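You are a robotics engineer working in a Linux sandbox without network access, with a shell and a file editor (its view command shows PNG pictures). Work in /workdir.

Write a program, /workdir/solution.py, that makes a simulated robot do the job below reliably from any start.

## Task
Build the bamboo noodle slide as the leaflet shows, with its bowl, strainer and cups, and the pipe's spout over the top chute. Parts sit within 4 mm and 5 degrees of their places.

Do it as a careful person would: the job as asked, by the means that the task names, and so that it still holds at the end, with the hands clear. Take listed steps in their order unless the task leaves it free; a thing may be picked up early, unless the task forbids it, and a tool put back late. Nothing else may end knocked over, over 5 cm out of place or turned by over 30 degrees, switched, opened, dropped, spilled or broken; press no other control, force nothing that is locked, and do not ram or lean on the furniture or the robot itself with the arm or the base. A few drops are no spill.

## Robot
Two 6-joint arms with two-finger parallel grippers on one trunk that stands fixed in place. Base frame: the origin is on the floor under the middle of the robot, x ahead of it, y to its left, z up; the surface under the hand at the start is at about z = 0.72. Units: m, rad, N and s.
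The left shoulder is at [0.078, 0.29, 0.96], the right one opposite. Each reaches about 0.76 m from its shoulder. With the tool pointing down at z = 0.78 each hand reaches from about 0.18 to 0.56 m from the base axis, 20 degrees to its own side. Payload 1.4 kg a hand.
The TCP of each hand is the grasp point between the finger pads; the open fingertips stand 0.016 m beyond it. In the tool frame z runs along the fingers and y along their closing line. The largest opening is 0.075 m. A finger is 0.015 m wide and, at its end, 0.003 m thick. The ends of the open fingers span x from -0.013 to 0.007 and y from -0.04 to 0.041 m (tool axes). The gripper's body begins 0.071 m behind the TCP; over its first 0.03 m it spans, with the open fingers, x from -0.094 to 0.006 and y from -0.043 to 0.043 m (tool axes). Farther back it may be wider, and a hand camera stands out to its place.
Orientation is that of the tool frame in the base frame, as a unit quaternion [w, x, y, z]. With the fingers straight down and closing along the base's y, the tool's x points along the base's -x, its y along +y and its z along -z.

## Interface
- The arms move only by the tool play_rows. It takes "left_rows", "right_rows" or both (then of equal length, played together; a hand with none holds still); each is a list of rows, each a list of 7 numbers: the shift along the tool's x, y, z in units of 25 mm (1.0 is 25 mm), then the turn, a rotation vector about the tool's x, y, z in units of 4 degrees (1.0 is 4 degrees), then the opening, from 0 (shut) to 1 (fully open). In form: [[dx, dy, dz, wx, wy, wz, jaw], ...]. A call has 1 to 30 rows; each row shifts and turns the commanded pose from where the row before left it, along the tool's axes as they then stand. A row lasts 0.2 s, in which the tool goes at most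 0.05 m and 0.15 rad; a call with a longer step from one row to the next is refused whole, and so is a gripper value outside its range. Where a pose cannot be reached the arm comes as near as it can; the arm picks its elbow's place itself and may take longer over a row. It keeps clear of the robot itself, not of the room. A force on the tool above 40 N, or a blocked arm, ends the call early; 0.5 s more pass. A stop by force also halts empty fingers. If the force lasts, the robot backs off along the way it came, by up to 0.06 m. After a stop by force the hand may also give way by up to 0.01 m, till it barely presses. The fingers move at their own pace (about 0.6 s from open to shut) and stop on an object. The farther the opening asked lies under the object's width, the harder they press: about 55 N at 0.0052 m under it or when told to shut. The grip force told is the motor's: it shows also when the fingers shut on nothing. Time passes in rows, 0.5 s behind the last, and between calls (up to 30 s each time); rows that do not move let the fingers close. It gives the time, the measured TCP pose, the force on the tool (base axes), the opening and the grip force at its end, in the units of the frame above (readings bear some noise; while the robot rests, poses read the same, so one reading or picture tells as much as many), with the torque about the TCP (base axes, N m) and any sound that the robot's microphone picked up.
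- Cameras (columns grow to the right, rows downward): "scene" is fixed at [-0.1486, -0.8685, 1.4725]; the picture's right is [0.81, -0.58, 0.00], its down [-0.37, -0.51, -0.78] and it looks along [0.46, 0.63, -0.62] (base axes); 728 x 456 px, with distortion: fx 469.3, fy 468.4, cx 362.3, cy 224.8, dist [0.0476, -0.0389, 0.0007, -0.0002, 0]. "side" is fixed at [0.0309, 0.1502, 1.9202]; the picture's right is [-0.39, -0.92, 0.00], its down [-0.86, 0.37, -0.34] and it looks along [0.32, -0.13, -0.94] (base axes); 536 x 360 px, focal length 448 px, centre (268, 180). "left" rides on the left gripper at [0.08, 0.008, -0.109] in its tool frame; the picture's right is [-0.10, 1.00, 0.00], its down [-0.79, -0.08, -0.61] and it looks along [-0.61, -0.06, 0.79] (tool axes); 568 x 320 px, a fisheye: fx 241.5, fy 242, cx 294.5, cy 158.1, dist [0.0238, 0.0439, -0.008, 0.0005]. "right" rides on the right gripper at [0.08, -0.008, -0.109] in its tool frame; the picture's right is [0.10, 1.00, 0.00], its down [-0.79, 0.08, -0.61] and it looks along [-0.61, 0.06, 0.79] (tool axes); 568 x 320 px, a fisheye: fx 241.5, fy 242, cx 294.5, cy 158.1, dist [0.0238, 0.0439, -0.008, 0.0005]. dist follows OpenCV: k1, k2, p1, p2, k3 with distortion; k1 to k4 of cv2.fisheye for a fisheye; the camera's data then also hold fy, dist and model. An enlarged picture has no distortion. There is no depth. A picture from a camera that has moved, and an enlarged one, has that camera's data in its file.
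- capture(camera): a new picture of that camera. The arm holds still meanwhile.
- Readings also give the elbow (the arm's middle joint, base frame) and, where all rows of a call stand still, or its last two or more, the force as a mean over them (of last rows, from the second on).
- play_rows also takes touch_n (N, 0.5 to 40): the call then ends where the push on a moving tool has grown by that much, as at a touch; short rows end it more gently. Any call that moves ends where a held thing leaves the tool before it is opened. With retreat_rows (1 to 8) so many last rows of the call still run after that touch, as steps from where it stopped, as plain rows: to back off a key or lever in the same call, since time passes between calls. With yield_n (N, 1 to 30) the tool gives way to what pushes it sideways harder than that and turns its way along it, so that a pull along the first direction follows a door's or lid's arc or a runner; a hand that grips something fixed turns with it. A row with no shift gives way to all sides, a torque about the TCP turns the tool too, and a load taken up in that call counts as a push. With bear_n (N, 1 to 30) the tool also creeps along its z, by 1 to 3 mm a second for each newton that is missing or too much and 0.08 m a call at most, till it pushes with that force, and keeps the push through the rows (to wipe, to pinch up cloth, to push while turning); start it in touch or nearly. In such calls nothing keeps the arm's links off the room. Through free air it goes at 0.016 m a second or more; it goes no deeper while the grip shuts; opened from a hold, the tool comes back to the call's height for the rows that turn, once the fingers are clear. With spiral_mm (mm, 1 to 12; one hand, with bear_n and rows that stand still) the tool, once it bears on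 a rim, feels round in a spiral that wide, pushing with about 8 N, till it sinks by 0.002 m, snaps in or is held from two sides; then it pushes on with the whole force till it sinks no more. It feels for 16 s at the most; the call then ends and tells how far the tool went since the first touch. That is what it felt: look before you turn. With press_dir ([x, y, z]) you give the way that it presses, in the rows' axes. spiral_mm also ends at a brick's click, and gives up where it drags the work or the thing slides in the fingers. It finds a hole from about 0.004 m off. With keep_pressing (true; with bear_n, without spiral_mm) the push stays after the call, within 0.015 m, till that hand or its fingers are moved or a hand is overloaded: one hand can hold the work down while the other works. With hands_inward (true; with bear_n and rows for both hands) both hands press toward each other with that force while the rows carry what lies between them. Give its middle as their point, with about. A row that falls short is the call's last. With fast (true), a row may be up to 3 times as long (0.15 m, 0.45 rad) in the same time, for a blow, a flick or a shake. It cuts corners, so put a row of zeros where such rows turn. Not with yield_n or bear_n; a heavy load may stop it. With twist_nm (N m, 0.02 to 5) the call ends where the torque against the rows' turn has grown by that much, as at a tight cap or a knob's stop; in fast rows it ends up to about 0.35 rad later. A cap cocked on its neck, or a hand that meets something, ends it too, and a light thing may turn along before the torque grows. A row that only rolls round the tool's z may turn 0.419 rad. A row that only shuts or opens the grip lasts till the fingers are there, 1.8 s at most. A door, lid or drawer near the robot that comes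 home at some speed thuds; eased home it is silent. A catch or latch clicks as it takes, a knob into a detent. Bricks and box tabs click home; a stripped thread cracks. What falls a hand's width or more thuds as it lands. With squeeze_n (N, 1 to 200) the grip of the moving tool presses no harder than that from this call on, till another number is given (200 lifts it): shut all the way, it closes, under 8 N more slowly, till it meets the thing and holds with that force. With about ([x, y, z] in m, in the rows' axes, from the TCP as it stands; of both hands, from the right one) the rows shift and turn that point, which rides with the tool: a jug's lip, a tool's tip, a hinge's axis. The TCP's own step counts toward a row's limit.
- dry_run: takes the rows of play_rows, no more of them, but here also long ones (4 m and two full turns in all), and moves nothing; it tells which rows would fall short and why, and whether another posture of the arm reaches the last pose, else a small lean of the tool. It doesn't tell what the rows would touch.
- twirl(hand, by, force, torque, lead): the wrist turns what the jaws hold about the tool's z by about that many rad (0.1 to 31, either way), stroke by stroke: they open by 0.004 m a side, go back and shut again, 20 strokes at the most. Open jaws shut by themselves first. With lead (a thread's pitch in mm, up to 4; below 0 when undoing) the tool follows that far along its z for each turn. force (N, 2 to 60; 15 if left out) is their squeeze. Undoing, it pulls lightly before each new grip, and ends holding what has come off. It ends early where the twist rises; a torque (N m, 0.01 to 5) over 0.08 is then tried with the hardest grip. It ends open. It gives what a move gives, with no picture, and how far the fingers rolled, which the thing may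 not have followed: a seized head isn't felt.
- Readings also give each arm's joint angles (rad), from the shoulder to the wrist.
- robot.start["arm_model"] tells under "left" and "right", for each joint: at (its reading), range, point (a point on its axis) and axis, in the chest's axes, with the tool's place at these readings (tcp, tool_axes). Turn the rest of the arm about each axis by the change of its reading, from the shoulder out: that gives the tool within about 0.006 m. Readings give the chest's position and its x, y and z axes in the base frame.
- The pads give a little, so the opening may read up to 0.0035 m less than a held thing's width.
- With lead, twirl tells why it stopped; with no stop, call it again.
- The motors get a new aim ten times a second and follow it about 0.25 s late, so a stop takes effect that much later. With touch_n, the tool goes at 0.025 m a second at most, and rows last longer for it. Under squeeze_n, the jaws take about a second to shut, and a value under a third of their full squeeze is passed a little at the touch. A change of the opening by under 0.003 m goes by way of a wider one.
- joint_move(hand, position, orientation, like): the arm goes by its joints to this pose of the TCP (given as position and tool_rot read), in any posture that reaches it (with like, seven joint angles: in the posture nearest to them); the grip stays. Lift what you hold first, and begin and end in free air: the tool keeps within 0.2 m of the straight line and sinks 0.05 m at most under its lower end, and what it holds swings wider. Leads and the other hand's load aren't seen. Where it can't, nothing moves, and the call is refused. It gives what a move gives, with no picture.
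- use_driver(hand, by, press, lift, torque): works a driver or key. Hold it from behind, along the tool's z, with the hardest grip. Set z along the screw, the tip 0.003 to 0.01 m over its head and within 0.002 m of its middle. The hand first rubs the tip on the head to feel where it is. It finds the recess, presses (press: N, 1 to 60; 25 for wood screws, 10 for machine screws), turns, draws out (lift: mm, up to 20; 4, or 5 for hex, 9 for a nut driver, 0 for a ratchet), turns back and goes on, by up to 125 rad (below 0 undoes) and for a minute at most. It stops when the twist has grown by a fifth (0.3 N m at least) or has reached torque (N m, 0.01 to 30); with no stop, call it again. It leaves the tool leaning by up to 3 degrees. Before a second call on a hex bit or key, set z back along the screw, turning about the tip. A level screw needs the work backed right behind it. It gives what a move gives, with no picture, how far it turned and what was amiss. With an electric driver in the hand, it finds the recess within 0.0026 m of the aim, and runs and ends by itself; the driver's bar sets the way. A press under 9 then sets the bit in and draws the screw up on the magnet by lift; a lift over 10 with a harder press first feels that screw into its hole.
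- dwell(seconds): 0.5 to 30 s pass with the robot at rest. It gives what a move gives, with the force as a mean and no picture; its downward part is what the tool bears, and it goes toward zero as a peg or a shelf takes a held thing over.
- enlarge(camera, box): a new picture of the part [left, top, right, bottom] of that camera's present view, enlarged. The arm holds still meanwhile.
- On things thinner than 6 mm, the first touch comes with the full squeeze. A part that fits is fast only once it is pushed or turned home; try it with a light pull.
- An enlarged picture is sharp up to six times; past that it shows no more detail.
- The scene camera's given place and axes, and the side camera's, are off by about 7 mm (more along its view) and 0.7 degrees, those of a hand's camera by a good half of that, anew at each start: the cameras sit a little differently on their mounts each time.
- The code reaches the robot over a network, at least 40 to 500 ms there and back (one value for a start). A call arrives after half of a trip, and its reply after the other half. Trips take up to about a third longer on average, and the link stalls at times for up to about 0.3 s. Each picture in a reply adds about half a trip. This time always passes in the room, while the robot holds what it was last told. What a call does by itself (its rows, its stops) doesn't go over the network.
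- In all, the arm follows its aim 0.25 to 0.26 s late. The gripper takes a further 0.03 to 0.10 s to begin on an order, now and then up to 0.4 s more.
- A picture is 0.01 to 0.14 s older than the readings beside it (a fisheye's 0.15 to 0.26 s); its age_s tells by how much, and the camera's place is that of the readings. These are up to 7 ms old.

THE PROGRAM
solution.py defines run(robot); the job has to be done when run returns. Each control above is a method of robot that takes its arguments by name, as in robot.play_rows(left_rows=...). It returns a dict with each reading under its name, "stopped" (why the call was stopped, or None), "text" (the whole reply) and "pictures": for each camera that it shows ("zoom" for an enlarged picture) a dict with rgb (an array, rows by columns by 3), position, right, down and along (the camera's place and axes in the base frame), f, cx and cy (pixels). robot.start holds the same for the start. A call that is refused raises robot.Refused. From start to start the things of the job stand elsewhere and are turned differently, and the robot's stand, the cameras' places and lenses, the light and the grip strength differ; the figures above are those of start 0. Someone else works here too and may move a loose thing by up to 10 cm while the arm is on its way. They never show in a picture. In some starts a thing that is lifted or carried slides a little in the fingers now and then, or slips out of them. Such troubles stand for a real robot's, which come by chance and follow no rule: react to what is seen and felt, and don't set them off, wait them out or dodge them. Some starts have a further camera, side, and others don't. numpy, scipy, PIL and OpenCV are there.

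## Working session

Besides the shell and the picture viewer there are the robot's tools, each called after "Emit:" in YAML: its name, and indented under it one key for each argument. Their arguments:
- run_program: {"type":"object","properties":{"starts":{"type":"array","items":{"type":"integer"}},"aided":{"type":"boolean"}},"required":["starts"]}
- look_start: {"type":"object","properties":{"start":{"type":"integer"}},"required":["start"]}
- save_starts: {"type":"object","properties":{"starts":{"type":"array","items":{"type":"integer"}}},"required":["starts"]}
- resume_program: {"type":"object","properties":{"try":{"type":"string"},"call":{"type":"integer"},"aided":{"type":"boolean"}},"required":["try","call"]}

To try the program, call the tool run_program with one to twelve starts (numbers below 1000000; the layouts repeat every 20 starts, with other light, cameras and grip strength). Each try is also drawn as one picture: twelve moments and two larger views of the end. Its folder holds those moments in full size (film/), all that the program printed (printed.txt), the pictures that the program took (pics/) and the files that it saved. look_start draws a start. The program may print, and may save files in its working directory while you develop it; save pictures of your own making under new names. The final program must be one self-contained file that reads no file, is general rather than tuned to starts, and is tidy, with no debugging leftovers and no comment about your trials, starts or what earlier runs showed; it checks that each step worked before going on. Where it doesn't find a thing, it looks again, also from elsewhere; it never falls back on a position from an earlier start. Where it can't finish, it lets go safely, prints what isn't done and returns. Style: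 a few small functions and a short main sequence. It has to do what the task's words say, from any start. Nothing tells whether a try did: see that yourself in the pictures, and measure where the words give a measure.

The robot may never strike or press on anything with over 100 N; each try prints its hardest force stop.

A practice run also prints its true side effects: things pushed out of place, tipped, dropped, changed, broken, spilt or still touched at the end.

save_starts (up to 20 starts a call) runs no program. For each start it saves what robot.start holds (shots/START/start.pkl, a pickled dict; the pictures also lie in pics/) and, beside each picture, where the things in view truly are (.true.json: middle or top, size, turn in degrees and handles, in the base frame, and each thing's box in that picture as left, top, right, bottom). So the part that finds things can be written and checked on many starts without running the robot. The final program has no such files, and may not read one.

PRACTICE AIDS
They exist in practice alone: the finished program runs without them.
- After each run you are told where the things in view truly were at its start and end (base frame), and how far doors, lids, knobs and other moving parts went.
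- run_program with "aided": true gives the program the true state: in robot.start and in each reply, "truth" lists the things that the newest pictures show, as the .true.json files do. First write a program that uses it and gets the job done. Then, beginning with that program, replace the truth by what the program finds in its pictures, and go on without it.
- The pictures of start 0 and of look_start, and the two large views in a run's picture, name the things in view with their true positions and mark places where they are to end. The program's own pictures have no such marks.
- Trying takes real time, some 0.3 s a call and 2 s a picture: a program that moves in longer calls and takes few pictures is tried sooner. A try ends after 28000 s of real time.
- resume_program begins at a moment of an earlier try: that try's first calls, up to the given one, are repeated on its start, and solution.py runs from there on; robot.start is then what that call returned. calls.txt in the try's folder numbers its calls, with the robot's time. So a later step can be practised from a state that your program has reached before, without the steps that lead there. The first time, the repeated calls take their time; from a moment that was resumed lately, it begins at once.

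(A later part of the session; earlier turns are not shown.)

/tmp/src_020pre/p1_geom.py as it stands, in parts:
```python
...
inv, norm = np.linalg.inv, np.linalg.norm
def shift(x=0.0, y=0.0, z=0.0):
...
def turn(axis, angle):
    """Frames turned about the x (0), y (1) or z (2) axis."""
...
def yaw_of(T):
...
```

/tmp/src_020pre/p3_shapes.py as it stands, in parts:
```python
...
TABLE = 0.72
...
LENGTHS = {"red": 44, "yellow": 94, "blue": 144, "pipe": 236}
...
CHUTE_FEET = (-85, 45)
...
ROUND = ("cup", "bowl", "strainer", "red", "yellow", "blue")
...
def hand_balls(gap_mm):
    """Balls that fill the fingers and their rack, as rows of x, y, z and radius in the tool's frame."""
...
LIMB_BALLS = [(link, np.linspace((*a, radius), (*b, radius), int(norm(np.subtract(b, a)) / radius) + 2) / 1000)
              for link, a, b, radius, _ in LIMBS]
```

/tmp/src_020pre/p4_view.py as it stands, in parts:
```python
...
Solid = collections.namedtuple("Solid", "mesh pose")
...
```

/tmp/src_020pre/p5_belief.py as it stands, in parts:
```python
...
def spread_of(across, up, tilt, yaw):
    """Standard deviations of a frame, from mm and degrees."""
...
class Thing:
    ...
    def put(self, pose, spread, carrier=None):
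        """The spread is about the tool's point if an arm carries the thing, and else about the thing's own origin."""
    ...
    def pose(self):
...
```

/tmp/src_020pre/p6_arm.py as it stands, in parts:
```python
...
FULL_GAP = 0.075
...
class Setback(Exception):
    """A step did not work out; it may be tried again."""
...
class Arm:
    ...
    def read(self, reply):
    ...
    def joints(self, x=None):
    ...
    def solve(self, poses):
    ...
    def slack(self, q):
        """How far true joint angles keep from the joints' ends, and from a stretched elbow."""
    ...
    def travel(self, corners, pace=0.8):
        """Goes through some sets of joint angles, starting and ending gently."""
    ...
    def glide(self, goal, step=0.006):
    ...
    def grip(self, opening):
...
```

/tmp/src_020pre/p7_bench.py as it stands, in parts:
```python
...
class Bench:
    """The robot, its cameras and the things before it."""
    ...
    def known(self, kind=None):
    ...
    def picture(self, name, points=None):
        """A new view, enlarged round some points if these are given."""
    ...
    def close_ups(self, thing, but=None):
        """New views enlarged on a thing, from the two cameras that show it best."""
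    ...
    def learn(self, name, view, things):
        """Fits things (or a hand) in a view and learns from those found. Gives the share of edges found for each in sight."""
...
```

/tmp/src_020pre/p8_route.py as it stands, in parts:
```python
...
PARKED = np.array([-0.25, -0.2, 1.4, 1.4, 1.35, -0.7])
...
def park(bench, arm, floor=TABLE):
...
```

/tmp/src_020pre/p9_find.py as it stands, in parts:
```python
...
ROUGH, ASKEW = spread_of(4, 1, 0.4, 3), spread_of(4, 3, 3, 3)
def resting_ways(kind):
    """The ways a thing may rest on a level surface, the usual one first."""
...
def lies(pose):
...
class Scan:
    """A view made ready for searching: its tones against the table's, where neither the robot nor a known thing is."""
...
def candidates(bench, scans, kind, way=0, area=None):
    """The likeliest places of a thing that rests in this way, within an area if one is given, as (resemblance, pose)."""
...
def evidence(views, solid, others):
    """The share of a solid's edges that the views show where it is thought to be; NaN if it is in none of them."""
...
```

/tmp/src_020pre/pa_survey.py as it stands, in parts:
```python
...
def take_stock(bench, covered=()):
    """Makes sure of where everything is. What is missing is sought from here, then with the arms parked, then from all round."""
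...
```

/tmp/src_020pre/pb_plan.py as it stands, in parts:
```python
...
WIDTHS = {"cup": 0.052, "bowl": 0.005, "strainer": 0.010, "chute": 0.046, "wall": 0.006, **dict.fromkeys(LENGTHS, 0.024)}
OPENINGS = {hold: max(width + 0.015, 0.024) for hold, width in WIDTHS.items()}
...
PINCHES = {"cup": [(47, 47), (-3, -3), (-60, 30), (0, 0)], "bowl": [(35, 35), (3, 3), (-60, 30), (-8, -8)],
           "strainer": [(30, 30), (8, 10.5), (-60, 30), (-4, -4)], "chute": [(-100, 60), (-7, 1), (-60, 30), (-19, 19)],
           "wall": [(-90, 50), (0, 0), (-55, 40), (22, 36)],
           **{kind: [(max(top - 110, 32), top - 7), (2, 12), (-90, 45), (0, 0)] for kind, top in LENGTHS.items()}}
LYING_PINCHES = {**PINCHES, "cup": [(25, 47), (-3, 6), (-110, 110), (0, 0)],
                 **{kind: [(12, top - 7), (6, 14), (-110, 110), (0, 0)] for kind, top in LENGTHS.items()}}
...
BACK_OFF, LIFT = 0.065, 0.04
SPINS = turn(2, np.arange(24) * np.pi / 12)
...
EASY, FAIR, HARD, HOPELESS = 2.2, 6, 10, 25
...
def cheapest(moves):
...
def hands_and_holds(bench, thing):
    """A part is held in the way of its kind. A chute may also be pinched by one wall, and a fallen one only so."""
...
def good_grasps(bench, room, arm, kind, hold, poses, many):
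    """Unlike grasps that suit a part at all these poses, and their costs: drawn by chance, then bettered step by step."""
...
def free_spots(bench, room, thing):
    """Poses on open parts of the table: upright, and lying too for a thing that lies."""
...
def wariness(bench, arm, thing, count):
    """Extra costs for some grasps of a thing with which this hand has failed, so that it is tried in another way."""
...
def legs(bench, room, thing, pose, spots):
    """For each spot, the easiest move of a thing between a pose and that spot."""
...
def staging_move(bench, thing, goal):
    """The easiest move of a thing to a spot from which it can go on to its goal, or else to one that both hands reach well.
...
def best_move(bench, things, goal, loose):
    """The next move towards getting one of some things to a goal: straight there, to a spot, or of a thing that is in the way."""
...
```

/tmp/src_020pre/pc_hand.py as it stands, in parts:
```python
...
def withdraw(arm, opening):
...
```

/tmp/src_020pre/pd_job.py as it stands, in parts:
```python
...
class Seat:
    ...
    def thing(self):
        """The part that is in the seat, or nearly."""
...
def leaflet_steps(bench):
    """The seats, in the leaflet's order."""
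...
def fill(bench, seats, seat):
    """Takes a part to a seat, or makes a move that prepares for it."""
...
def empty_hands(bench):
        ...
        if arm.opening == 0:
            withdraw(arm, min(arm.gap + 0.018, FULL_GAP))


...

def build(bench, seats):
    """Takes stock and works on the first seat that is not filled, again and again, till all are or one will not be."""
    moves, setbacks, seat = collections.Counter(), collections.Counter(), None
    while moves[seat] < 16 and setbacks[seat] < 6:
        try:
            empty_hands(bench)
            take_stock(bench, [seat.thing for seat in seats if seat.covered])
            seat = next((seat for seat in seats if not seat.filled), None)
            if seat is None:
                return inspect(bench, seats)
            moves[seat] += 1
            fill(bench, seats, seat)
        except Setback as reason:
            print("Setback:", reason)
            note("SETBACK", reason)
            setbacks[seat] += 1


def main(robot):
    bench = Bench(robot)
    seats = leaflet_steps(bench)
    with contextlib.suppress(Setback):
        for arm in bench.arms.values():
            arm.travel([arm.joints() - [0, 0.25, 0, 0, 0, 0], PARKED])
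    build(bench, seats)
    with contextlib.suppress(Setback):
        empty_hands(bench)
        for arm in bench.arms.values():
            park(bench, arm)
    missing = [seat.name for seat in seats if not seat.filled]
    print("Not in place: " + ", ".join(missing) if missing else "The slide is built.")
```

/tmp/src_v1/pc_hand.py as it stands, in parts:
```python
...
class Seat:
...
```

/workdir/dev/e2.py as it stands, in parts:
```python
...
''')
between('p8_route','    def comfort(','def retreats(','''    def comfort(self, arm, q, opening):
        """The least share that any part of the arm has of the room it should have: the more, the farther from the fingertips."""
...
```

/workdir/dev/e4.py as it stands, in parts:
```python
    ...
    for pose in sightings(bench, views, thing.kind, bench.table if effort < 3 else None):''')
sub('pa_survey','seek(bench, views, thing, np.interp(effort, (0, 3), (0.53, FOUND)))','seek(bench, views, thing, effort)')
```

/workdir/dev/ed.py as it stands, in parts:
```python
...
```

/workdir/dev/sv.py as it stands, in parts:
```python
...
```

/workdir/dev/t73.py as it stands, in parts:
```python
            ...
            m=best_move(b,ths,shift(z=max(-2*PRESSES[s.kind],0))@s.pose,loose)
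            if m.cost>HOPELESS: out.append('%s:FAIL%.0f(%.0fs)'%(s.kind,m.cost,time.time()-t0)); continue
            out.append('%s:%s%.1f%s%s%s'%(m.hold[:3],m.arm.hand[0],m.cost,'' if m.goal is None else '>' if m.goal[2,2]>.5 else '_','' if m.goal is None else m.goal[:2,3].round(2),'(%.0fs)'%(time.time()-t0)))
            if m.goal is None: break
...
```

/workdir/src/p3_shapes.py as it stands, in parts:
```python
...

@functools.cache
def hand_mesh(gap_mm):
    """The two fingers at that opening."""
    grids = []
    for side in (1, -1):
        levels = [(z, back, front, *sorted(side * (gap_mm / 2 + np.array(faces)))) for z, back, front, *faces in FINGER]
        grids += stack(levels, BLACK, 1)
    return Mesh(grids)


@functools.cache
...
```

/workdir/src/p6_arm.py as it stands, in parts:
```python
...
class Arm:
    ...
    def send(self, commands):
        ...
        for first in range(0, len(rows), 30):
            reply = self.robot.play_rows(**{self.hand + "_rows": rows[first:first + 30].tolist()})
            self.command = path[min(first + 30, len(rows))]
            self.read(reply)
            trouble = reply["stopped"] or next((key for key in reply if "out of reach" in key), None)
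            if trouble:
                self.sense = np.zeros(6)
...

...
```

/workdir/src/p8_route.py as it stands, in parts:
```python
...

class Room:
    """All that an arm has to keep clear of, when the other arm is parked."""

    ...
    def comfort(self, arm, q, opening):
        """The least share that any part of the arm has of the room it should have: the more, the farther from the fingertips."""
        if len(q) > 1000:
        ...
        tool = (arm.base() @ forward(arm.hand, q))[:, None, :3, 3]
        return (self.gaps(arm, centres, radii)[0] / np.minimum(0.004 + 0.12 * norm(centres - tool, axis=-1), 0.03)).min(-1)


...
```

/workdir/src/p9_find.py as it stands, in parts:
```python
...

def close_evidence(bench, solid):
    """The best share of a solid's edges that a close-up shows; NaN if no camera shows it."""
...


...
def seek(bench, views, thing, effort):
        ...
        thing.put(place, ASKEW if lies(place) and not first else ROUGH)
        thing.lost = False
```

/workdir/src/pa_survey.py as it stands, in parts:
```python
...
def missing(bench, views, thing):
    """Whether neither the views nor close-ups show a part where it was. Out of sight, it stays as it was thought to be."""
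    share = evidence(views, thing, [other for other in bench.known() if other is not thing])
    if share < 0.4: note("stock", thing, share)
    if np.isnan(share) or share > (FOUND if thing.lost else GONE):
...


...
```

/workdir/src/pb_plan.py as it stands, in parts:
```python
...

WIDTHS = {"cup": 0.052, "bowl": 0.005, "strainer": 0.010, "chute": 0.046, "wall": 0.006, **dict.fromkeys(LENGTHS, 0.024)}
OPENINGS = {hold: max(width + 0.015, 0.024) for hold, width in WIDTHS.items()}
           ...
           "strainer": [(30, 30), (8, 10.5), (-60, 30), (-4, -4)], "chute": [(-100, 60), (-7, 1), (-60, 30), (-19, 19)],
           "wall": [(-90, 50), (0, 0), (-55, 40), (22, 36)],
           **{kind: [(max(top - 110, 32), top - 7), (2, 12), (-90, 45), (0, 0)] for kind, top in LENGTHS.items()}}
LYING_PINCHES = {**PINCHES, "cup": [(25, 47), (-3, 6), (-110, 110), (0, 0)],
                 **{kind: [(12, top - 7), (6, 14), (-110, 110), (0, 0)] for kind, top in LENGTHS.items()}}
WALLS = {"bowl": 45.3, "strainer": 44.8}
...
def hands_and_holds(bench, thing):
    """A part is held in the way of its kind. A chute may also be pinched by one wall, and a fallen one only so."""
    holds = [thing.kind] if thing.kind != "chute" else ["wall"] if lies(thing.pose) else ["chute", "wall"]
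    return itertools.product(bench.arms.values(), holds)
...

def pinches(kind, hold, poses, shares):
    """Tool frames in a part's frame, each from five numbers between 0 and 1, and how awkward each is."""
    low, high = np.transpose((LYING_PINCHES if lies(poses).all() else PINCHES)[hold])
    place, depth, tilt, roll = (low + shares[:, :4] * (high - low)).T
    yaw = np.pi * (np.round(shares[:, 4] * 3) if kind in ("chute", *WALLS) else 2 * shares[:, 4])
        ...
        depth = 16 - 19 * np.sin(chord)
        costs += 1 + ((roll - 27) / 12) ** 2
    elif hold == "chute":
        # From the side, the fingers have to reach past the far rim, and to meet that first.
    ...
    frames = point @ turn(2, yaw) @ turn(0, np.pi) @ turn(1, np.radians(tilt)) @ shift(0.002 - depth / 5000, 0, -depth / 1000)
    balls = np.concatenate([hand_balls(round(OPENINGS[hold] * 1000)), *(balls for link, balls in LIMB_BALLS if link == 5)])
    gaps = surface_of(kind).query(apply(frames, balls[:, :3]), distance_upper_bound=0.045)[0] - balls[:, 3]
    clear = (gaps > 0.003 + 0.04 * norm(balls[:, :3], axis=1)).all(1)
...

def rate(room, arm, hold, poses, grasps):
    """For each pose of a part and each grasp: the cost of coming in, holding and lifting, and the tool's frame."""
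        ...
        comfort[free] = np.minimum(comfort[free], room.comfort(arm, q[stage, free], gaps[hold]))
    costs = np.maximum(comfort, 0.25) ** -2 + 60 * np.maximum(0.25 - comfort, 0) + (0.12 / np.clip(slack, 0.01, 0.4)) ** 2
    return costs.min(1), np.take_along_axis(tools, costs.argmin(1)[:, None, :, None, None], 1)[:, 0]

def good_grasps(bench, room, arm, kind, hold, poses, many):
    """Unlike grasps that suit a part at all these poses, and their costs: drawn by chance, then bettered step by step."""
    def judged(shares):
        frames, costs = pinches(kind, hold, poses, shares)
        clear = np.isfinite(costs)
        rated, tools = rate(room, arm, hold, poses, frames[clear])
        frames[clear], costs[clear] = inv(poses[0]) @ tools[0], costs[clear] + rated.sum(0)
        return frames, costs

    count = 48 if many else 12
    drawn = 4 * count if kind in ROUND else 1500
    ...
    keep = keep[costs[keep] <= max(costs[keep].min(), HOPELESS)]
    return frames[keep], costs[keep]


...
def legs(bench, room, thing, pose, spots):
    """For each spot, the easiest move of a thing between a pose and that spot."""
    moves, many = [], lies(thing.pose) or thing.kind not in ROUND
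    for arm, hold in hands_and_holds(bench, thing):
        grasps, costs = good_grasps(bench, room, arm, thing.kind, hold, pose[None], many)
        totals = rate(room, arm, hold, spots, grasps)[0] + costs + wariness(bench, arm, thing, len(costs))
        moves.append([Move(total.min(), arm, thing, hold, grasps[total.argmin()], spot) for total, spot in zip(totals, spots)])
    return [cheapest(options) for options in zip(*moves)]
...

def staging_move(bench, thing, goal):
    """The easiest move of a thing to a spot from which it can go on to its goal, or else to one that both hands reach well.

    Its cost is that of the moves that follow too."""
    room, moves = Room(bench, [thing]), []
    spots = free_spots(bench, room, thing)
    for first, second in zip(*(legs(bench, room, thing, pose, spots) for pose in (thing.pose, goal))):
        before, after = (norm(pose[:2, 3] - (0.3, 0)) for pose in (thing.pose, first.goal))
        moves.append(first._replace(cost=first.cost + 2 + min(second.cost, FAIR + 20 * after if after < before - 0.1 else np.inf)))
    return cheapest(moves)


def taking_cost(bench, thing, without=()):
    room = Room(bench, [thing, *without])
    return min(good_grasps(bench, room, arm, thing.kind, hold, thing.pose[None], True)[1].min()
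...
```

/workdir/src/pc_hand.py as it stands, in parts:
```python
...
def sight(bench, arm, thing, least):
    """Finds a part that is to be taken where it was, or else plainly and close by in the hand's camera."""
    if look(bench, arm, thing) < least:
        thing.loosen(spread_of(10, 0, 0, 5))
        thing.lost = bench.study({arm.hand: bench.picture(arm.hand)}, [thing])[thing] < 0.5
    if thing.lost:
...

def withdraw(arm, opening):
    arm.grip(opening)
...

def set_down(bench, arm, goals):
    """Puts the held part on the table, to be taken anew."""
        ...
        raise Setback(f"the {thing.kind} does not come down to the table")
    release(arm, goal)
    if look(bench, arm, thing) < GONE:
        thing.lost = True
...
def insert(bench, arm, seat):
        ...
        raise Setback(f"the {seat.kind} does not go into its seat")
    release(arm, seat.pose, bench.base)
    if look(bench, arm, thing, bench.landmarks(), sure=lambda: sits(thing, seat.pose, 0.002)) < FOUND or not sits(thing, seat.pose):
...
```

View /workdir/v/a.png

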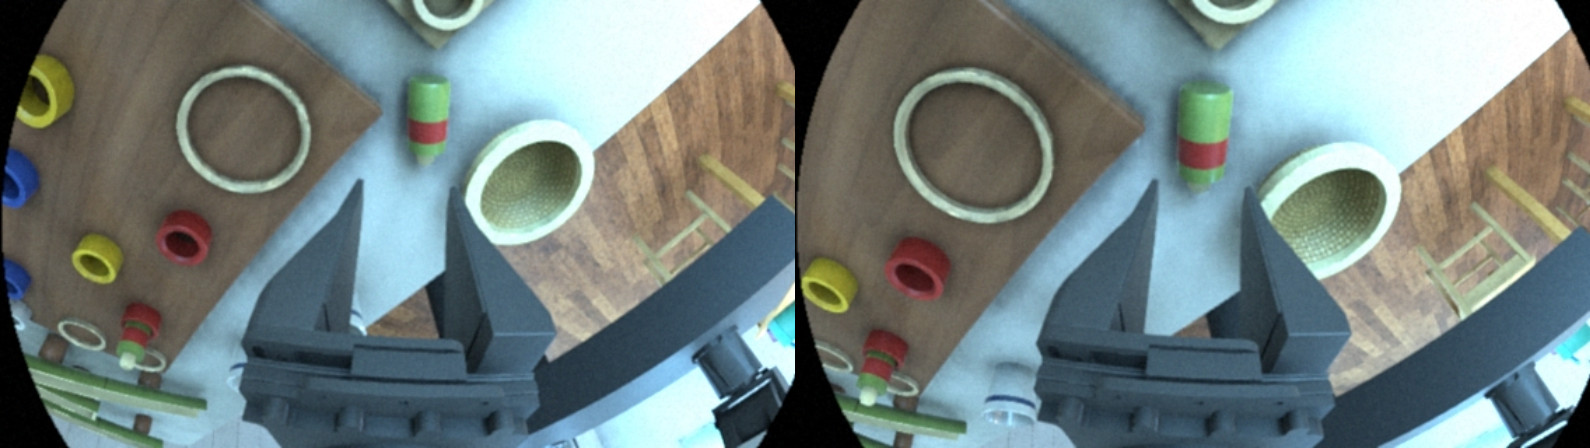

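```bash
cd /workdir/dev; export OMP_NUM_THREADS=1; cat > e6.py <<'E'
from ed import *
# turning grasps
sub('pb_plan','''def pinches(kind, hold, poses, shares):
    """Tool frames in a part's frame, each from five numbers between 0 and 1, and how awkward each is."""
    low, high = np.transpose((LYING_PINCHES if lies(poses).all() else PINCHES)[hold])
''','''@functools.cache
def open_hand(hold):
    """Balls that fill the hand, opened for this hold, and its camera."""
    return np.concatenate([hand_balls(round(OPENINGS[hold] * 1000)), *(balls for link, balls in LIMB_BALLS if link == 5)])


def pinches(kind, hold, ranges, shares):
    """Tool frames in a part's frame, each from five numbers between 0 and 1, and how awkward each is."""
    low, high = np.transpose(ranges[hold])
''')
sub('pb_plan','''    balls = np.concatenate([hand_balls(round(OPENINGS[hold] * 1000)), *(balls for link, balls in LIMB_BALLS if link == 5)])
    gaps =''','''    balls = open_hand(hold)
    gaps =''')
sub('pb_plan','''def rate(room, arm, hold, poses, grasps):''','''def strain(comfort):
    return np.maximum(comfort, 0.25) ** -2 + 60 * np.maximum(0.25 - comfort, 0)


def turning_costs(kind, hold, grasps):
    """What it costs that grasps bring the hand near the table, with the part standing and with it lying."""
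    balls = open_hand(hold)
    ways = np.array(resting_ways(kind))[:, None] @ (SPINS if kind in ROUND else SPINS[:1])
    heights = (ways[:, :, None, 2:3] @ grasps)[..., 0, :] @ np.c_[balls[:, :3], np.ones(len(balls))].T - balls[:, 3]
    comfort = (heights / due_room(norm(balls[:, :3], axis=1))).min(-1).max(1)
    return strain(comfort[0]) + strain(comfort[1:].max(0))


def rate(room, arm, hold, poses, grasps):''')
sub('pb_plan','''np.maximum(comfort, 0.25) ** -2 + 60 * np.maximum(0.25 - comfort, 0) + (0.12''','''strain(comfort) + (0.12''')
sub('pb_plan','''def good_grasps(bench, room, arm, kind, hold, poses, many):
    """Unlike grasps that suit a part at all these poses, and their costs: drawn by chance, then bettered step by step."""
    def judged(shares):
        frames, costs = pinches(kind, hold, poses, shares)
''','''def good_grasps(bench, room, arm, kind, hold, poses, many, turning=False):
    """Unlike grasps that suit a part at all these poses, and their costs: drawn by chance, then bettered step by step.

    With turning, they also serve to stand the part up."""
    def extra(frames):
        return turning_costs(kind, hold, frames) if turning else 0

    def judged(shares):
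        frames, costs = pinches(kind, hold, LYING_PINCHES if lies(poses).all() and not turning else PINCHES, shares)
''')
sub('pb_plan','''        return frames, costs

    count''','''        return frames, costs + extra(frames)

    count''')
sub('pb_plan','''    return frames[keep], costs[keep]
''','''    return frames[keep], costs[keep] - extra(frames[keep])
''')
sub('pb_plan','''    moves, many = [], lies(thing.pose) or thing.kind not in ROUND
    for arm, hold in hands_and_holds(bench, thing):
        grasps, costs = good_grasps(bench, room, arm, thing.kind, hold, pose[None], many)
        totals = rate(room, arm, hold, spots, grasps)[0] + costs + wariness(bench, arm, thing, len(costs))
''','''    moves, many, turned = [], lies(thing.pose) or thing.kind not in ROUND, lies(spots) != lies(pose)
    for (arm, hold), turning in itertools.product(hands_and_holds(bench, thing), np.unique(turned)):
        grasps, costs = good_grasps(bench, room, arm, thing.kind, hold, pose[None], many, turning)
        totals = np.full((len(spots), len(grasps)), np.inf)
        totals[turned == turning] = rate(room, arm, hold, spots[turned == turning], grasps)[0]
        totals += costs + wariness(bench, arm, thing, len(costs))
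''')
sub('pb_plan','''LYING_PINCHES = {**PINCHES, "cup": [(25, 47), (-3, 6), (-110, 110), (0, 0)],
''','''LYING_PINCHES = {**PINCHES, "cup": [(25, 47), (-3, 6), (-110, 110), (0, 0)], "wall": [(-90, 50), (0, 0), (-55, 40), (22, 55)],
''')
sub('pb_plan','costs += 1 + ((roll - 27) / 12) ** 2','costs += 1 + np.abs(roll - 27) / 12')
sub('p8_route','''class Room:''','''def due_room(distance):
    """The room that a part of the arm should have: the more, the farther it is from the fingertips."""
    return np.minimum(0.004 + 0.12 * distance, 0.03)


class Room:''')
sub('p8_route','''"""The least share that any part of the arm has of the room it should have: the more, the farther from the fingertips."""''','''"""The least share that any part of the arm has of the room it should have."""''')
sub('p8_route','''np.minimum(0.004 + 0.12 * norm(centres - tool, axis=-1), 0.03)).min(-1)''','''due_room(norm(centres - tool, axis=-1))).min(-1)''')
E
PYTHONPATH=. python e6.py; (timeout 250 python t73.py 4 14 > /tmp/a4.txt 2>&1 &) ; cat > t75.py <<'E'
# planner on the fallen chutes of run 020 (true poses from the notes)
from t16 import *
cases={402:(2,(0.532,0.381),177),410:(10,(0.499,0.468),123),414:(14,(0.618,0.431),128),408:(8,(0.477,0.203),-164)}
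for run,(n,c,yaw) in cases.items():
  for way in (1,2):
    b=setup(n); seats=leaflet_steps(b); out=[]; t=time.time()
    for s in seats[:12]:
        th=min((th for th in b.known(s.kind) if th not in [o.thing for o in seats]),key=lambda th:th.pose[1,3]); th.put(s.pose,np.zeros(6))
    s=seats[12]; th=next(th for th in b.known('chute') if th not in [o.thing for o in seats])
    th.put(shift(*c,TABLE)@turn(2,np.radians(yaw))@resting_ways('chute')[way],np.zeros(6))
    for _ in range(5):
            placed=[o.thing for o in seats]; loose=[t_ for t_ in b.known() if t_.kind in WIDTHS and t_ not in placed]; t0=time.time()
            m=best_move(b,[th],s.pose,loose)
            if m.cost>HOPELESS: out.append('%s:FAIL%.0f(%.0fs)'%(s.kind,m.cost,time.time()-t0)); break
            out.append('%s:%s%.1f%s%s%s'%(m.hold[:3],m.arm.hand[0],m.cost,'' if m.goal is None else '>' if m.goal[2,2]>.5 else '_','' if m.goal is None else m.goal[:2,3].round(2),'(%.0fs)'%(time.time()-t0)))
            if m.goal is None: break
            m.thing.put(m.goal,np.zeros(6))
    print(run,way,'%.0fs'%(time.time()-t),*out,flush=True)
E
timeout 280 python t75.py; cat /tmp/a4.txt
```

```text
402 1 10s chute:FAIL58(10s)
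402 2 13s wal:l8.0>[0.44 0.16](8s) chu:r2.3(5s)
410 1 9s chute:FAILinf(9s)
410 2 4s wal:l3.7(4s)
414 1 8s chute:FAILinf(8s)
414 2 2s wal:l4.9(2s)
408 1 16s wal:l9.3>[ 0.33 -0.24](11s) wal:r3.8(5s)
408 2 3s wal:r4.3(3s)
```

```bash
cd /workdir; for x in "415 158 174" "415 376 390" "407 1060 1071" "408 333 338"; do set -- $x; awk -v a=$2 -v b=$3 '$1>=a && $1<=b' runs/020_start$1/notes.txt | cut -c1-140 | grep -v "see .* hand\|see .* base 0.[0-9]*$" | tail -9; echo; done; cat dev/t71.py
```

```text
165 358s lowered chute [-1.5 -2.2 4.3 | 0.1 0.1 0.1] [-4.   3.7  1.2]
166 360s pressed chute [-0.1 -0.1 2.7 | 0.0 0.2 0.1] [ 9.7 -7.3 -1.2]
167 360s    see left base 0.71 red 0.65 chute 0.81
167 360s seen down chute [-0.2 -0.4 1.7 | 0.1 0.2 0.1]
169 363s SETBACK the left arm was stopped: left hand out of reach, approached as far as the arm can
173 363s stock cup 0.251
174 363s closer cup 0.646
174 363s stock cup 0.337
174 363s move yellow right 1.81 yellow [0.0 -0.1 76.9 | 130.5 -95.2 30.8] True

380 693s    see left base 0.60 blue 0.70 chute 0.60
380 693s ran up chute [1.1 1.2 19.4 | 0.1 -0.0 0.1] [-0.769  0.077]
381 695s lowered chute [-0.5 0.0 3.1 | 0.3 -0.1 0.1] [ 1.  -0.3  2.1]
382 697s pressed chute [-0.4 0.7 1.7 | 0.3 -0.0 0.1] [ 5.9 -6.4  1. ]
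383 697s    see left base 0.71 blue 0.69 chute 0.58
383 697s seen down chute [0.5 0.7 0.7 | 0.5 -0.1 0.1]
385 700s SETBACK the left arm was stopped: left hand out of reach, approached as far as the arm can
389 700s stock cup 0.366
389 700s stock cup 0.33

1063 2435s    see right base 0.67 blue 0.53 blue 0.06 chute 0.71
1063 2435s ran up chute [-0.4 -1.9 17.8 | -0.4 -0.4 0.2] [0. 0.]
1065 2438s    see right base 0.68 blue 0.57 blue 0.27 chute 0.72
1065 2438s ran up chute [-0.5 0.1 23.0 | 0.1 -0.2 -0.0] [0.157 0.748]
1066 2441s lowered chute [-0.8 -0.5 1.1 | -0.5 -0.2 0.0] [ 0.  -0.4  1.6]
1067 2443s pressed chute [-1.3 0.7 1.7 | 0.2 -0.1 0.0] [ 9.6  1.8 -1.1]
1068 2443s    see right base 0.67 blue 0.59 blue 0.20 chute 0.78
1068 2443s seen down chute [-1.2 0.6 0.6 | 0.5 -0.1 0.3]
1070 2446s SETBACK the right arm was stopped: right hand out of reach, approached as far as the arm can

333 762s pressed yellow [-0.6 0.8 -0.2 | 0.2 0.1 -0.0] [-0.8  0.8  3.2]
334 762s    see right base 0.62 yellow 0.69 red 0.72 yellow 0.53
334 762s seen down yellow [-0.7 0.3 -0.6 | -0.1 -0.0 0.0]
337 766s    see right base 0.51 yellow 0.25 yellow 0.72 red 0.66
337 766s SETBACK the yellow does not sit right

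# first stock with the current source on logged replies
import sv, sys, time, numpy as np
from t9 import *
from again import Replay, truth
sv.note=lambda *a:None
import inspect
_new=sv.candidates; _ns=sv.__dict__; exec(inspect.getsource(_new).replace('len(results) < 8','len(results) < 5').replace('def candidates','def old_candidates'),_ns)
sv.candidates=lambda b,s,k,*a:(sv.old_candidates if k=='base' else _new)(b,s,k,*a)
class Done(Exception): pass
for run in sys.argv[1:]:
    r=Replay('/workdir/runs/'+run,99999); t0=time.time(); B=[]
    def stop(bench,*a): B.append(bench); raise Done
    sv.best_move=stop; ts=sv.take_stock
    def keep(bench,c=()): B.append(bench); return ts(bench,c)
    sv.take_stock=keep; end='ok'
    try: sv.main(r)
    except Done: pass
    except AssertionError as e: end='DIVERGED %s'%(e,)
    sv.take_stock=ts; b=B[-1]; TP=true_poses(things(int(run.split('start')[1])%20)); C=dict(TP)['base']@inv(b.base.pose); out=[]
    for th in b.things:
        if th.lost: out.append(th.kind+' LOST'); continue
        T=C@th.pose; ds=[(norm(T[:3,3]-U[:3,3]),U) for k,U in TP if k==th.kind]
        if ds:
            e,U=min(ds,key=lambda x:x[0]); y=0 if th.kind in ROUND else np.degrees(wrap(yaw_of(T)-yaw_of(U)))
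            if e>.006 or abs(y)>8: out.append('%s(%d,%d)'%(th.kind,e*1e3,y))
    P=np.array([T[:2,3] for k,T in TP]); margin=min(m for m in (0,.02,.04,.06,.08,1) if m==1 or any((b.table.find_simplex(P+m*np.array(d))<0).any() for d in((1,0),(-1,0),(0,1),(0,-1))))
    print(run,r.i,'%.0fs'%(time.time()-t0),end,'margin',margin,*out,flush=True)
```

```bash
cd /workdir/dev; export OMP_NUM_THREADS=1; cat /tmp/a4.txt; cat > e7.py <<'E'
from ed import *
sub('pb_plan','"chute": 0.046, "wall": 0.006, **dict','"chute": 0.046, "wall": 0.006, "foot": 0.031,\n          **dict')
sub('pb_plan','''           "wall": [(-90, 50), (0, 0), (-55, 40), (22, 36)],
''','''           "wall": [(-90, 50), (0, 0), (-55, 40), (22, 36)], "foot": [(-100, 60), (4, 12), (-110, 110), (-25, 25)],
''')
sub('pb_plan','(-55, 40), (22, 55)]','(-55, 40), (22, 46)]')
sub('pb_plan','''A chute may also be pinched by one wall, and a fallen one only so."""
    holds = [thing.kind] if thing.kind != "chute" else ["wall"] if''','''A chute may also be pinched by one wall; a fallen one so or by a foot."""
    holds = [thing.kind] if thing.kind != "chute" else ["wall", "foot"] if''')
sub('pb_plan','''    elif hold == "chute":''','''    elif hold == "foot":
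        point = shift(np.where(place < -20, *CHUTE_FEET) / 1000, 0, 0.009) @ turn(0, np.pi) @ turn(2, np.radians(90 + roll))
        costs += 1 + (roll / 25) ** 2
    elif hold == "chute":''')
E
PYTHONPATH=. python e7.py; (timeout 400 python t75.py > /tmp/a5.txt 2>&1 &) ; cat > t76.py <<'E'
# candidates for one kind at each seek of a logged run (its own solution for the replay)
from again import *
run,kind=sys.argv[1:3]; where=np.array(eval(sys.argv[3]))
def patch(m,r):
    seek=m.seek
    def traced(bench,views,thing,effort):
        if thing.kind==kind and len(bench.known(kind))==1 and effort>1:
            st=bench.dice.bit_generator.state
            for on in (False,True):
                scans=[m.Scan(v,bench.known(),on) for v in views]
                for score,pose in m.candidates(bench,scans,kind,0,bench.table):
                    d=np.linalg.norm(pose[:2,3]-where)
                    print(r.i,on,'%.2f'%score,'%.2f'%m.evidence(views,m.Solid(thing.mesh,pose),bench.known()),pose[:3,3],'<<<' if d<.012 else '', [round(m.evidence([v],m.Solid(thing.mesh,pose),bench.known()),2) for v in views] if d<.012 else '')
            T=m.shift(*where,0.734); print('true',[round(m.evidence([v],m.Solid(thing.mesh,T),bench.known()),2) for v in views],flush=True)
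            bench.dice.bit_generator.state=st
        return seek(bench,views,thing,effort)
    m.seek=traced
again(run,int(sys.argv[4]),patch)
E
timeout 400 python t76.py 020_start408 red "(0.672,-0.432)" 50; cat /tmp/a5.txt
```

```text
14 82s red:r13.7_[ 0.34 -0.2 ](67s) red:r4.5(15s)
27 False 0.42 0.12 [ 0.2243 -0.0797  0.72  ]  
27 False 0.42 0.09 [ 0.3446 -0.7966  0.72  ]  
27 False 0.42 0.11 [ 0.3479 -0.7961  0.72  ]  
27 False 0.41 0.16 [ 0.2611 -0.8249  0.72  ]  
27 False 0.41 0.13 [0.2299 0.1937 0.72  ]  
27 False 0.41 0.17 [ 0.2271 -0.1191  0.72  ]  
27 False 0.40 0.13 [0.2276 0.1025 0.72  ]  
27 False 0.40 0.11 [ 0.2138 -0.6016  0.72  ]  
27 True 0.45 0.10 [ 0.5952 -0.0966  0.739 ]  
27 True 0.44 0.13 [ 0.5879 -0.173   0.739 ]  
27 True 0.44 0.16 [0.5701 0.0572 0.739 ]  
27 True 0.43 0.11 [ 0.5084 -0.0671  0.739 ]  
27 True 0.42 0.17 [ 0.2244 -0.0792  0.72  ]  
27 True 0.42 0.08 [ 0.345 -0.797  0.72 ]  
27 True 0.42 0.15 [0.526  0.0507 0.739 ]  
27 True 0.41 0.12 [ 0.4785 -0.0069  0.739 ]  
true [nan, nan, nan, nan, nan, nan, nan, nan, nan, nan, nan, nan]
49 False 0.41 0.11 [ 0.1963 -0.5293  0.72  ]  
49 False 0.41 0.14 [ 0.1953 -0.508   0.72  ]  
49 False 0.40 0.09 [ 0.2502 -0.8005  0.72  ]  
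49 False 0.40 0.14 [0.234 0.026 0.72 ]  
49 False 0.39 0.14 [ 0.3602 -0.797   0.72  ]  
49 False 0.39 0.12 [ 0.2048 -0.349   0.72  ]  
49 False 0.39 0.09 [ 0.2377 -0.7439  0.72  ]  
49 False 0.38 0.11 [ 0.183  -0.5538  0.72  ]  
49 True 0.44 0.18 [0.4982 0.069  0.739 ]  
49 True 0.44 0.11 [ 0.5991 -0.0314  0.739 ]  
49 True 0.43 0.13 [ 0.5946 -0.1043  0.739 ]  
49 True 0.43 0.15 [0.5293 0.0487 0.739 ]  
49 True 0.42 0.10 [ 0.51   -0.0593  0.739 ]  
49 True 0.42 0.10 [ 0.5746 -0.0883  0.739 ]  
49 True 0.41 0.09 [ 0.1964 -0.5294  0.72  ]  
49 True 0.41 0.16 [ 0.195  -0.5076  0.72  ]  
true [nan, np.float32(0.33), nan, nan, nan, nan, nan, nan, nan, nan, nan, nan]
402 1 44s foo:l16.9_[0.45 0.14](21s) wal:r8.7>[ 0.4  -0.58](17s) chu:r2.4(6s)
402 2 21s wal:l7.7_[0.56 0.22](14s) wal:r2.6(6s)
410 1 63s foo:l17.9_[0.46 0.26](20s) wal:l21.6>[0.36 0.13](27s) chu:l6.4>[0.36 0.12](9s) wal:r2.5(7s)
410 2 3s wal:l3.7(3s)
414 1 30s foo:l18.5_[0.49 0.28](13s) chute:FAIL40(17s)
414 2 3s wal:l4.9(2s)
408 1 19s wal:l9.8>[0.44 0.22](14s) wal:r2.6(5s)
408 2 4s wal:r4.3(4s)
```

```bash
cd /workdir/dev; export OMP_NUM_THREADS=1; cat /tmp/a4.txt; cat > e8.py <<'E'
from ed import *
between('pb_plan','def staging_move','def taking_cost','''def staging_move(bench, thing, goal):
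    """The easiest move of a thing to a spot from which it can go on to its goal. Its cost is that of the later moves too.

    Failing that, the spot is one that both hands reach better, or one where a lying thing lies otherwise."""
    room, moves = Room(bench, [thing]), []
    spots = free_spots(bench, room, thing)
    for first, second in zip(*(legs(bench, room, thing, pose, spots) for pose in (thing.pose, goal))):
        before, after = (norm(pose[:2, 3] - (0.3, 0)) for pose in (thing.pose, first.goal))
        guess = 20 * after + (FAIR if after < before - 0.1 else 2 * FAIR if lies(thing.pose) else np.inf)
        moves.append(first._replace(cost=first.cost + 2 + min(second.cost, guess)))
    return cheapest(moves)


''')
# which way round
sub('p9_find','''def close_evidence(bench, solid):''','''def turned_round(bench, views, thing):
    """Whether the views show a lying cane the other way round than it was thought to be; it is then put so."""
    if thing.kind not in LENGTHS or not lies(thing.pose):
        return False
    poses = thing.pose, thing.pose @ shift(z=LENGTHS[thing.kind] / 1000 + 0.012) @ turn(1, np.pi)
    others = [other for other in bench.known() if other is not thing]
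    this, that = (evidence(views, Solid(thing.mesh, pose), others) for pose in poses)
    note("way round", thing, this, that)
    if that > this:
        thing.put(poses[1], ROUGH)
    return that > this


def close_evidence(bench, solid):''')
sub('p9_find','''        thing.lost = False
''','''        thing.lost = False
        if lies(place):
            turned_round(bench, [*views, *bench.close_ups(thing).values()], thing)
''')
sub('pc_hand','''    """Finds a part that is to be taken where it was, or else plainly and close by in the hand's camera."""
''','''    """Finds a part that is to be taken where it was, or else plainly and close by in the hand's camera."""
    if lies(thing.pose) and turned_round(bench, [bench.picture(arm.hand)], thing):
        raise Setback(f"the {thing.kind} lies the other way round")
''')
sub('pa_survey','''    share = evidence(views, thing, [other for other in bench.known() if other is not thing])
''','''    if thing.lost and any(norm(other.pose[:3, 3] - thing.pose[:3, 3]) < 0.02 for other in bench.known(thing.kind)):
        return True
    share = evidence(views, thing, [other for other in bench.known() if other is not thing])
''')
E
PYTHONPATH=. python e8.py; (timeout 500 python t75.py > /tmp/a5.txt 2>&1 &) ; cat > t77.py <<'E'
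# which way round: evidence for both directions of a lying red post in logged views
from again import *
import sv
for run in sys.argv[1:]:
    def patch(m,r):
        def both(bench,views,thing,tag):
            P=thing.pose,thing.pose@m.shift(z=.056)@m.turn(1,np.pi); o=[t for t in bench.known() if t is not thing]
            print(run,r.i,tag,*('%.2f'%m.evidence(views,m.Solid(thing.mesh,p),o) for p in P),[tuple(round(float(m.evidence([v],m.Solid(thing.mesh,p),o)),2) for p in P) for v in views if len(views)>1 and np.isfinite(m.evidence([v],thing,o))],flush=True)
        seek=m.seek
        def traced(bench,views,thing,*a):
            seek(bench,views,thing,*a)
            if thing.kind=='red' and not thing.lost and m.lies(thing.pose): both(bench,views,thing,'seek')
        m.seek=traced; learn=m.Bench.learn; n=[0]
        def tl(self,name,view,things):
            t=things[0] if things else None
            if len(things)==1 and name in m.SIDE and getattr(t,'kind','')=='red' and m.lies(t.pose) and not t.carrier:
                both(self,[view],t,name); n[0]+=1
                if n[0]==2: raise EOFError
            return learn(self,name,view,things)
        m.Bench.learn=tl
    again(run,9999,patch)
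E
timeout 400 python t77.py 020_start404 020_start414; cat /tmp/a5.txt
```

```text
14 82s red:r13.7_[ 0.34 -0.2 ](67s) red:r4.5(15s)
14 83s red:r13.4_[ 0.39 -0.49](68s) red:r4.7(16s)
020_start404 26 seek 0.49 0.60 [(0.43, 0.53), (0.62, 0.74), (0.44, 0.48), (0.4, 0.44), (0.3, 0.5), (0.57, 0.63), (0.52, 0.67), (0.48, 0.35), (0.54, 0.76), (0.48, 0.62), (0.59, 0.58), (0.5, 0.84)]
020_start404 61 right 0.43 0.73 []
020_start404 63 right 0.36 0.77 []
020_start414 27 seek 0.51 0.48 [(0.55, 0.47), (0.45, 0.55), (0.21, 0.47), (0.21, 0.44), (0.55, 0.58), (0.48, 0.38), (0.43, 0.59), (0.58, 0.52), (0.66, 0.48), (0.61, 0.42), (0.59, 0.44)]
020_start414 59 right 0.69 0.44 []
020_start414 61 right 0.72 0.43 []
402 1 32s foo:l16.9_[0.45 0.14](15s) wal:r8.7>[ 0.4  -0.58](13s) chu:r2.4(4s)
402 2 15s wal:l7.7_[0.56 0.22](11s) wal:r2.6(4s)
410 1 49s foo:l17.9_[0.46 0.26](14s) wal:l21.6>[0.36 0.13](19s) chu:l6.4>[0.36 0.12](9s) wal:r2.5(7s)
410 2 4s wal:l3.7(4s)
414 1 66s foo:l18.5_[0.49 0.28](13s) foo:l24.3_[0.48 0.28](17s) foo:l25.0_[0.49 0.28](14s) wal:l19.3>[0.55 0.24](18s) wal:l2.8(4s)
414 2 3s wal:l4.9(2s)
408 1 19s wal:l9.8>[0.44 0.22](14s) wal:r2.6(5s)
408 2 4s wal:r4.3(4s)
```

```bash
cd /workdir/dev; export OMP_NUM_THREADS=1; cat > e9.py <<'E'
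from ed import *
between('pc_hand','def withdraw','def set_down','''def withdraw(arm, opening, room):
    """Opens the fingers and draws the hand back, as far as the arm reaches and has room."""
    arm.grip(opening)
    poses = arm.pose @ shift(z=np.linspace(0, -BACK_OFF, 9))
    path = arm.solve(poses[1:])
    free = arm.slack(path) > -0.02
    free[free] = room.comfort(arm, path[free], opening) > 0.1
    note("withdraw", np.cumprod(free).sum())
    arm.glide(poses[np.cumprod(free).sum()], 0.008)


def release(bench, arm, goal, carrier=None):
    thing, arm.held = arm.held, None
    thing.put(goal @ turn(2, yaw_of(inv(goal) @ thing.pose)), spread_of(2, 2, 2, 2), carrier)
    # What is let go is looked at next, even if the hand does not get all the way back.
    with contextlib.suppress(Setback):
        withdraw(arm, OPENINGS[arm.hold], Room(bench, [thing]))


''')
sub('pc_hand','    release(arm, goal)\n','    release(bench, arm, goal)\n')
sub('pc_hand','release(arm, seat.pose, bench.base)','release(bench, arm, seat.pose, bench.base)')
sub('pd_job','withdraw(arm, min(arm.gap + 0.018, FULL_GAP))','withdraw(arm, min(arm.gap + 0.018, FULL_GAP), Room(bench))')
sub('p6_arm','''            reply = self.robot.play_rows(**{self.hand + "_rows": rows[first:first + 30].tolist()})
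''','''            try:
                reply = self.robot.play_rows(**{self.hand + "_rows": rows[first:first + 30].tolist()})
            except self.robot.Refused as reason:
                raise Setback(f"a move of the {self.hand} arm was refused: {reason}") from reason
''')
s=open('/workdir/src/pd_job.py').read(); i=s.index('def build(bench, seats):')
open('/workdir/src/pd_job.py','w').write(s[:i]+'''def build(bench, seats):
    """Takes stock and works on the first empty seat, again and again. Gives whether the slide has passed its inspection."""
    moves, setbacks, seat = collections.Counter(), collections.Counter(), None
    while moves[seat] < 16 and setbacks[seat] < 7:
        try:
            empty_hands(bench)
            take_stock(bench, [seat.thing for seat in seats if seat.covered])
            seat = next((seat for seat in seats if not seat.filled), None)
            if seat is None:
                inspect(bench, seats)
                return True
            moves[seat] += 1
            fill(bench, seats, seat)
        except Setback as reason:
            print("Setback:", reason)
            note("SETBACK", reason)
            setbacks[seat] += 1
    return False


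def raise_arms(bench):
    """Takes the hands up and out of the cameras' view of the table."""
    for arm in bench.arms.values():
        with contextlib.suppress(Setback):
            arm.travel([arm.joints() - [0, 0.25, 0, 0, 0, 0], PARKED])


def give_up(bench, seats):
    """Puts down what is held, takes the hands clear and tells what is not done."""
    for _ in range(3):
        with contextlib.suppress(Setback):
            empty_hands(bench)
            for arm in bench.arms.values():
                park(bench, arm)
    undone = [seat.name for seat in seats if not seat.filled]
    print("Not in place: " + ", ".join(undone) if undone else "All parts seem in place, but the last check did not confirm it.")


def main(robot):
    bench = Bench(robot)
    seats = leaflet_steps(bench)
    raise_arms(bench)
    if build(bench, seats):
        print("The slide is built.")
    else:
        give_up(bench, seats)
''')
E
PYTHONPATH=. python e9.py; cd ..; awk 'length>130 {print FILENAME":"FNR": "$0}' src/*.py; grep -n "note(" src/*.py | grep -v "^[^ ]* *note(" ; python -m pyflakes --version; python -m flake8 --version
```

```text
src/p3_shapes.py:58:         return lathe(profile + [(12, top, GREEN), (6, top, CREAM), (6, top + 9, CREAM), (4, top + 11.5, CREAM), (0, top + 11.5, None)])
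src/p3_shapes.py:78:     return lathe([(0, 0, WICKER), (28.6, 0, WICKER), (36.4, 12, WICKER), (43.2, 26, PALE), (50, 26, PALE), (50, 34, dim(CREAM, 0.92)),
src/p3_shapes.py:79:                   (39.6, 34, dim(PALE, 0.8)), (39.6, 26.5, WICKER), (32.4, 14, WICKER), (26.6, 3, WICKER), (0, 3, None)], sides=32)
src/p3_shapes.py:104:         patches.append((100 * column - 193, 100 * column - 107, 88 * row + 16, 88 * row + 58, (130, 112, 95) if dark else (195, 183, 170)))
src/p3_shapes.py:111: SHAPES = {"leaflet": leaflet_shape, "base": base_shape, "holder": holder_shape, "cup": cup_shape, "bowl": bowl_shape, "strainer": strainer_shape,
src/p6_arm.py:6: MASSES = [(1, (0, 0, 0.13), 0.9), (2, (-0.05, 0, 0.12), 0.9), (3, (0, 0, 0.05), 0.45), (4, (0, 0, 0), 0.35), (5, (-0.03, 0, -0.1), 0.9)]
src/p7_bench.py:5: # Shares of a thing's edges that a view shows: under the first it seems gone, over the second it is found, over the third for sure.
src/p7_bench.py:22:             self.cameras[name] = Thing(self.belief, name, pose, spread_of(3, 3, 0.4, 0.4) if arm else spread_of(9, 9, 0.6, 0.6), arm)
src/p8_route.py:35:         self.things = tree_of(cloud_of(thing for thing in bench.known() if thing not in without and not isinstance(thing.carrier, Arm)))
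src/p8_route.py:112:                     kept.append(next((k for k in range(len(way) - 1, at + 1, -1) if self.advance(way[at], way[k]) is way[k]), at + 1))
src/p9_find.py:181:     share, change, H, _ = Outline(view, inv(view.pose) @ pipe.pose @ top, spread, points[out] - top[:3, 3], normals[out], steps[out]).fit()
src/pb_plan.py:59:         point = CHUTE_AXIS @ shift(place / 1000) @ turn(0, np.radians(roll)) @ shift(0, -roll * np.abs(roll) / 460e3, -np.abs(roll) / 4.4e3)
src/pb_plan.py:72:         clear &= (surface_of("spout").query(apply(frames, shut[:, :3]), distance_upper_bound=0.045)[0] > shut[:, 3] + 0.006).all(1)
src/pc_hand.py:30:     return aside(thing, goal) < 0.004 and norm(off[3:]) < np.radians(3.5) and (apply(frame(off), points) - points)[:, 2].max() < high
src/pc_hand.py:60:     """How the part may sit in the tool's frame, and how unlikely that is: as before, as taken, slid down or along, or otherwise."""
src/pc_hand.py:232:     if look(bench, arm, thing, bench.landmarks(), sure=lambda: sits(thing, seat.pose, 0.002)) < FOUND or not sits(thing, seat.pose):
src/pd_job.py:22:         return not self.bench.base.lost and self.thing is not None and sits(self.thing, self.pose, 0.005 if self.checked else 0.003)
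src/pa_survey.py:73:    if share < 0.4: note("stock", thing, share)
python3.13: No module named pyflakes
python3.13: No module named flake8
```

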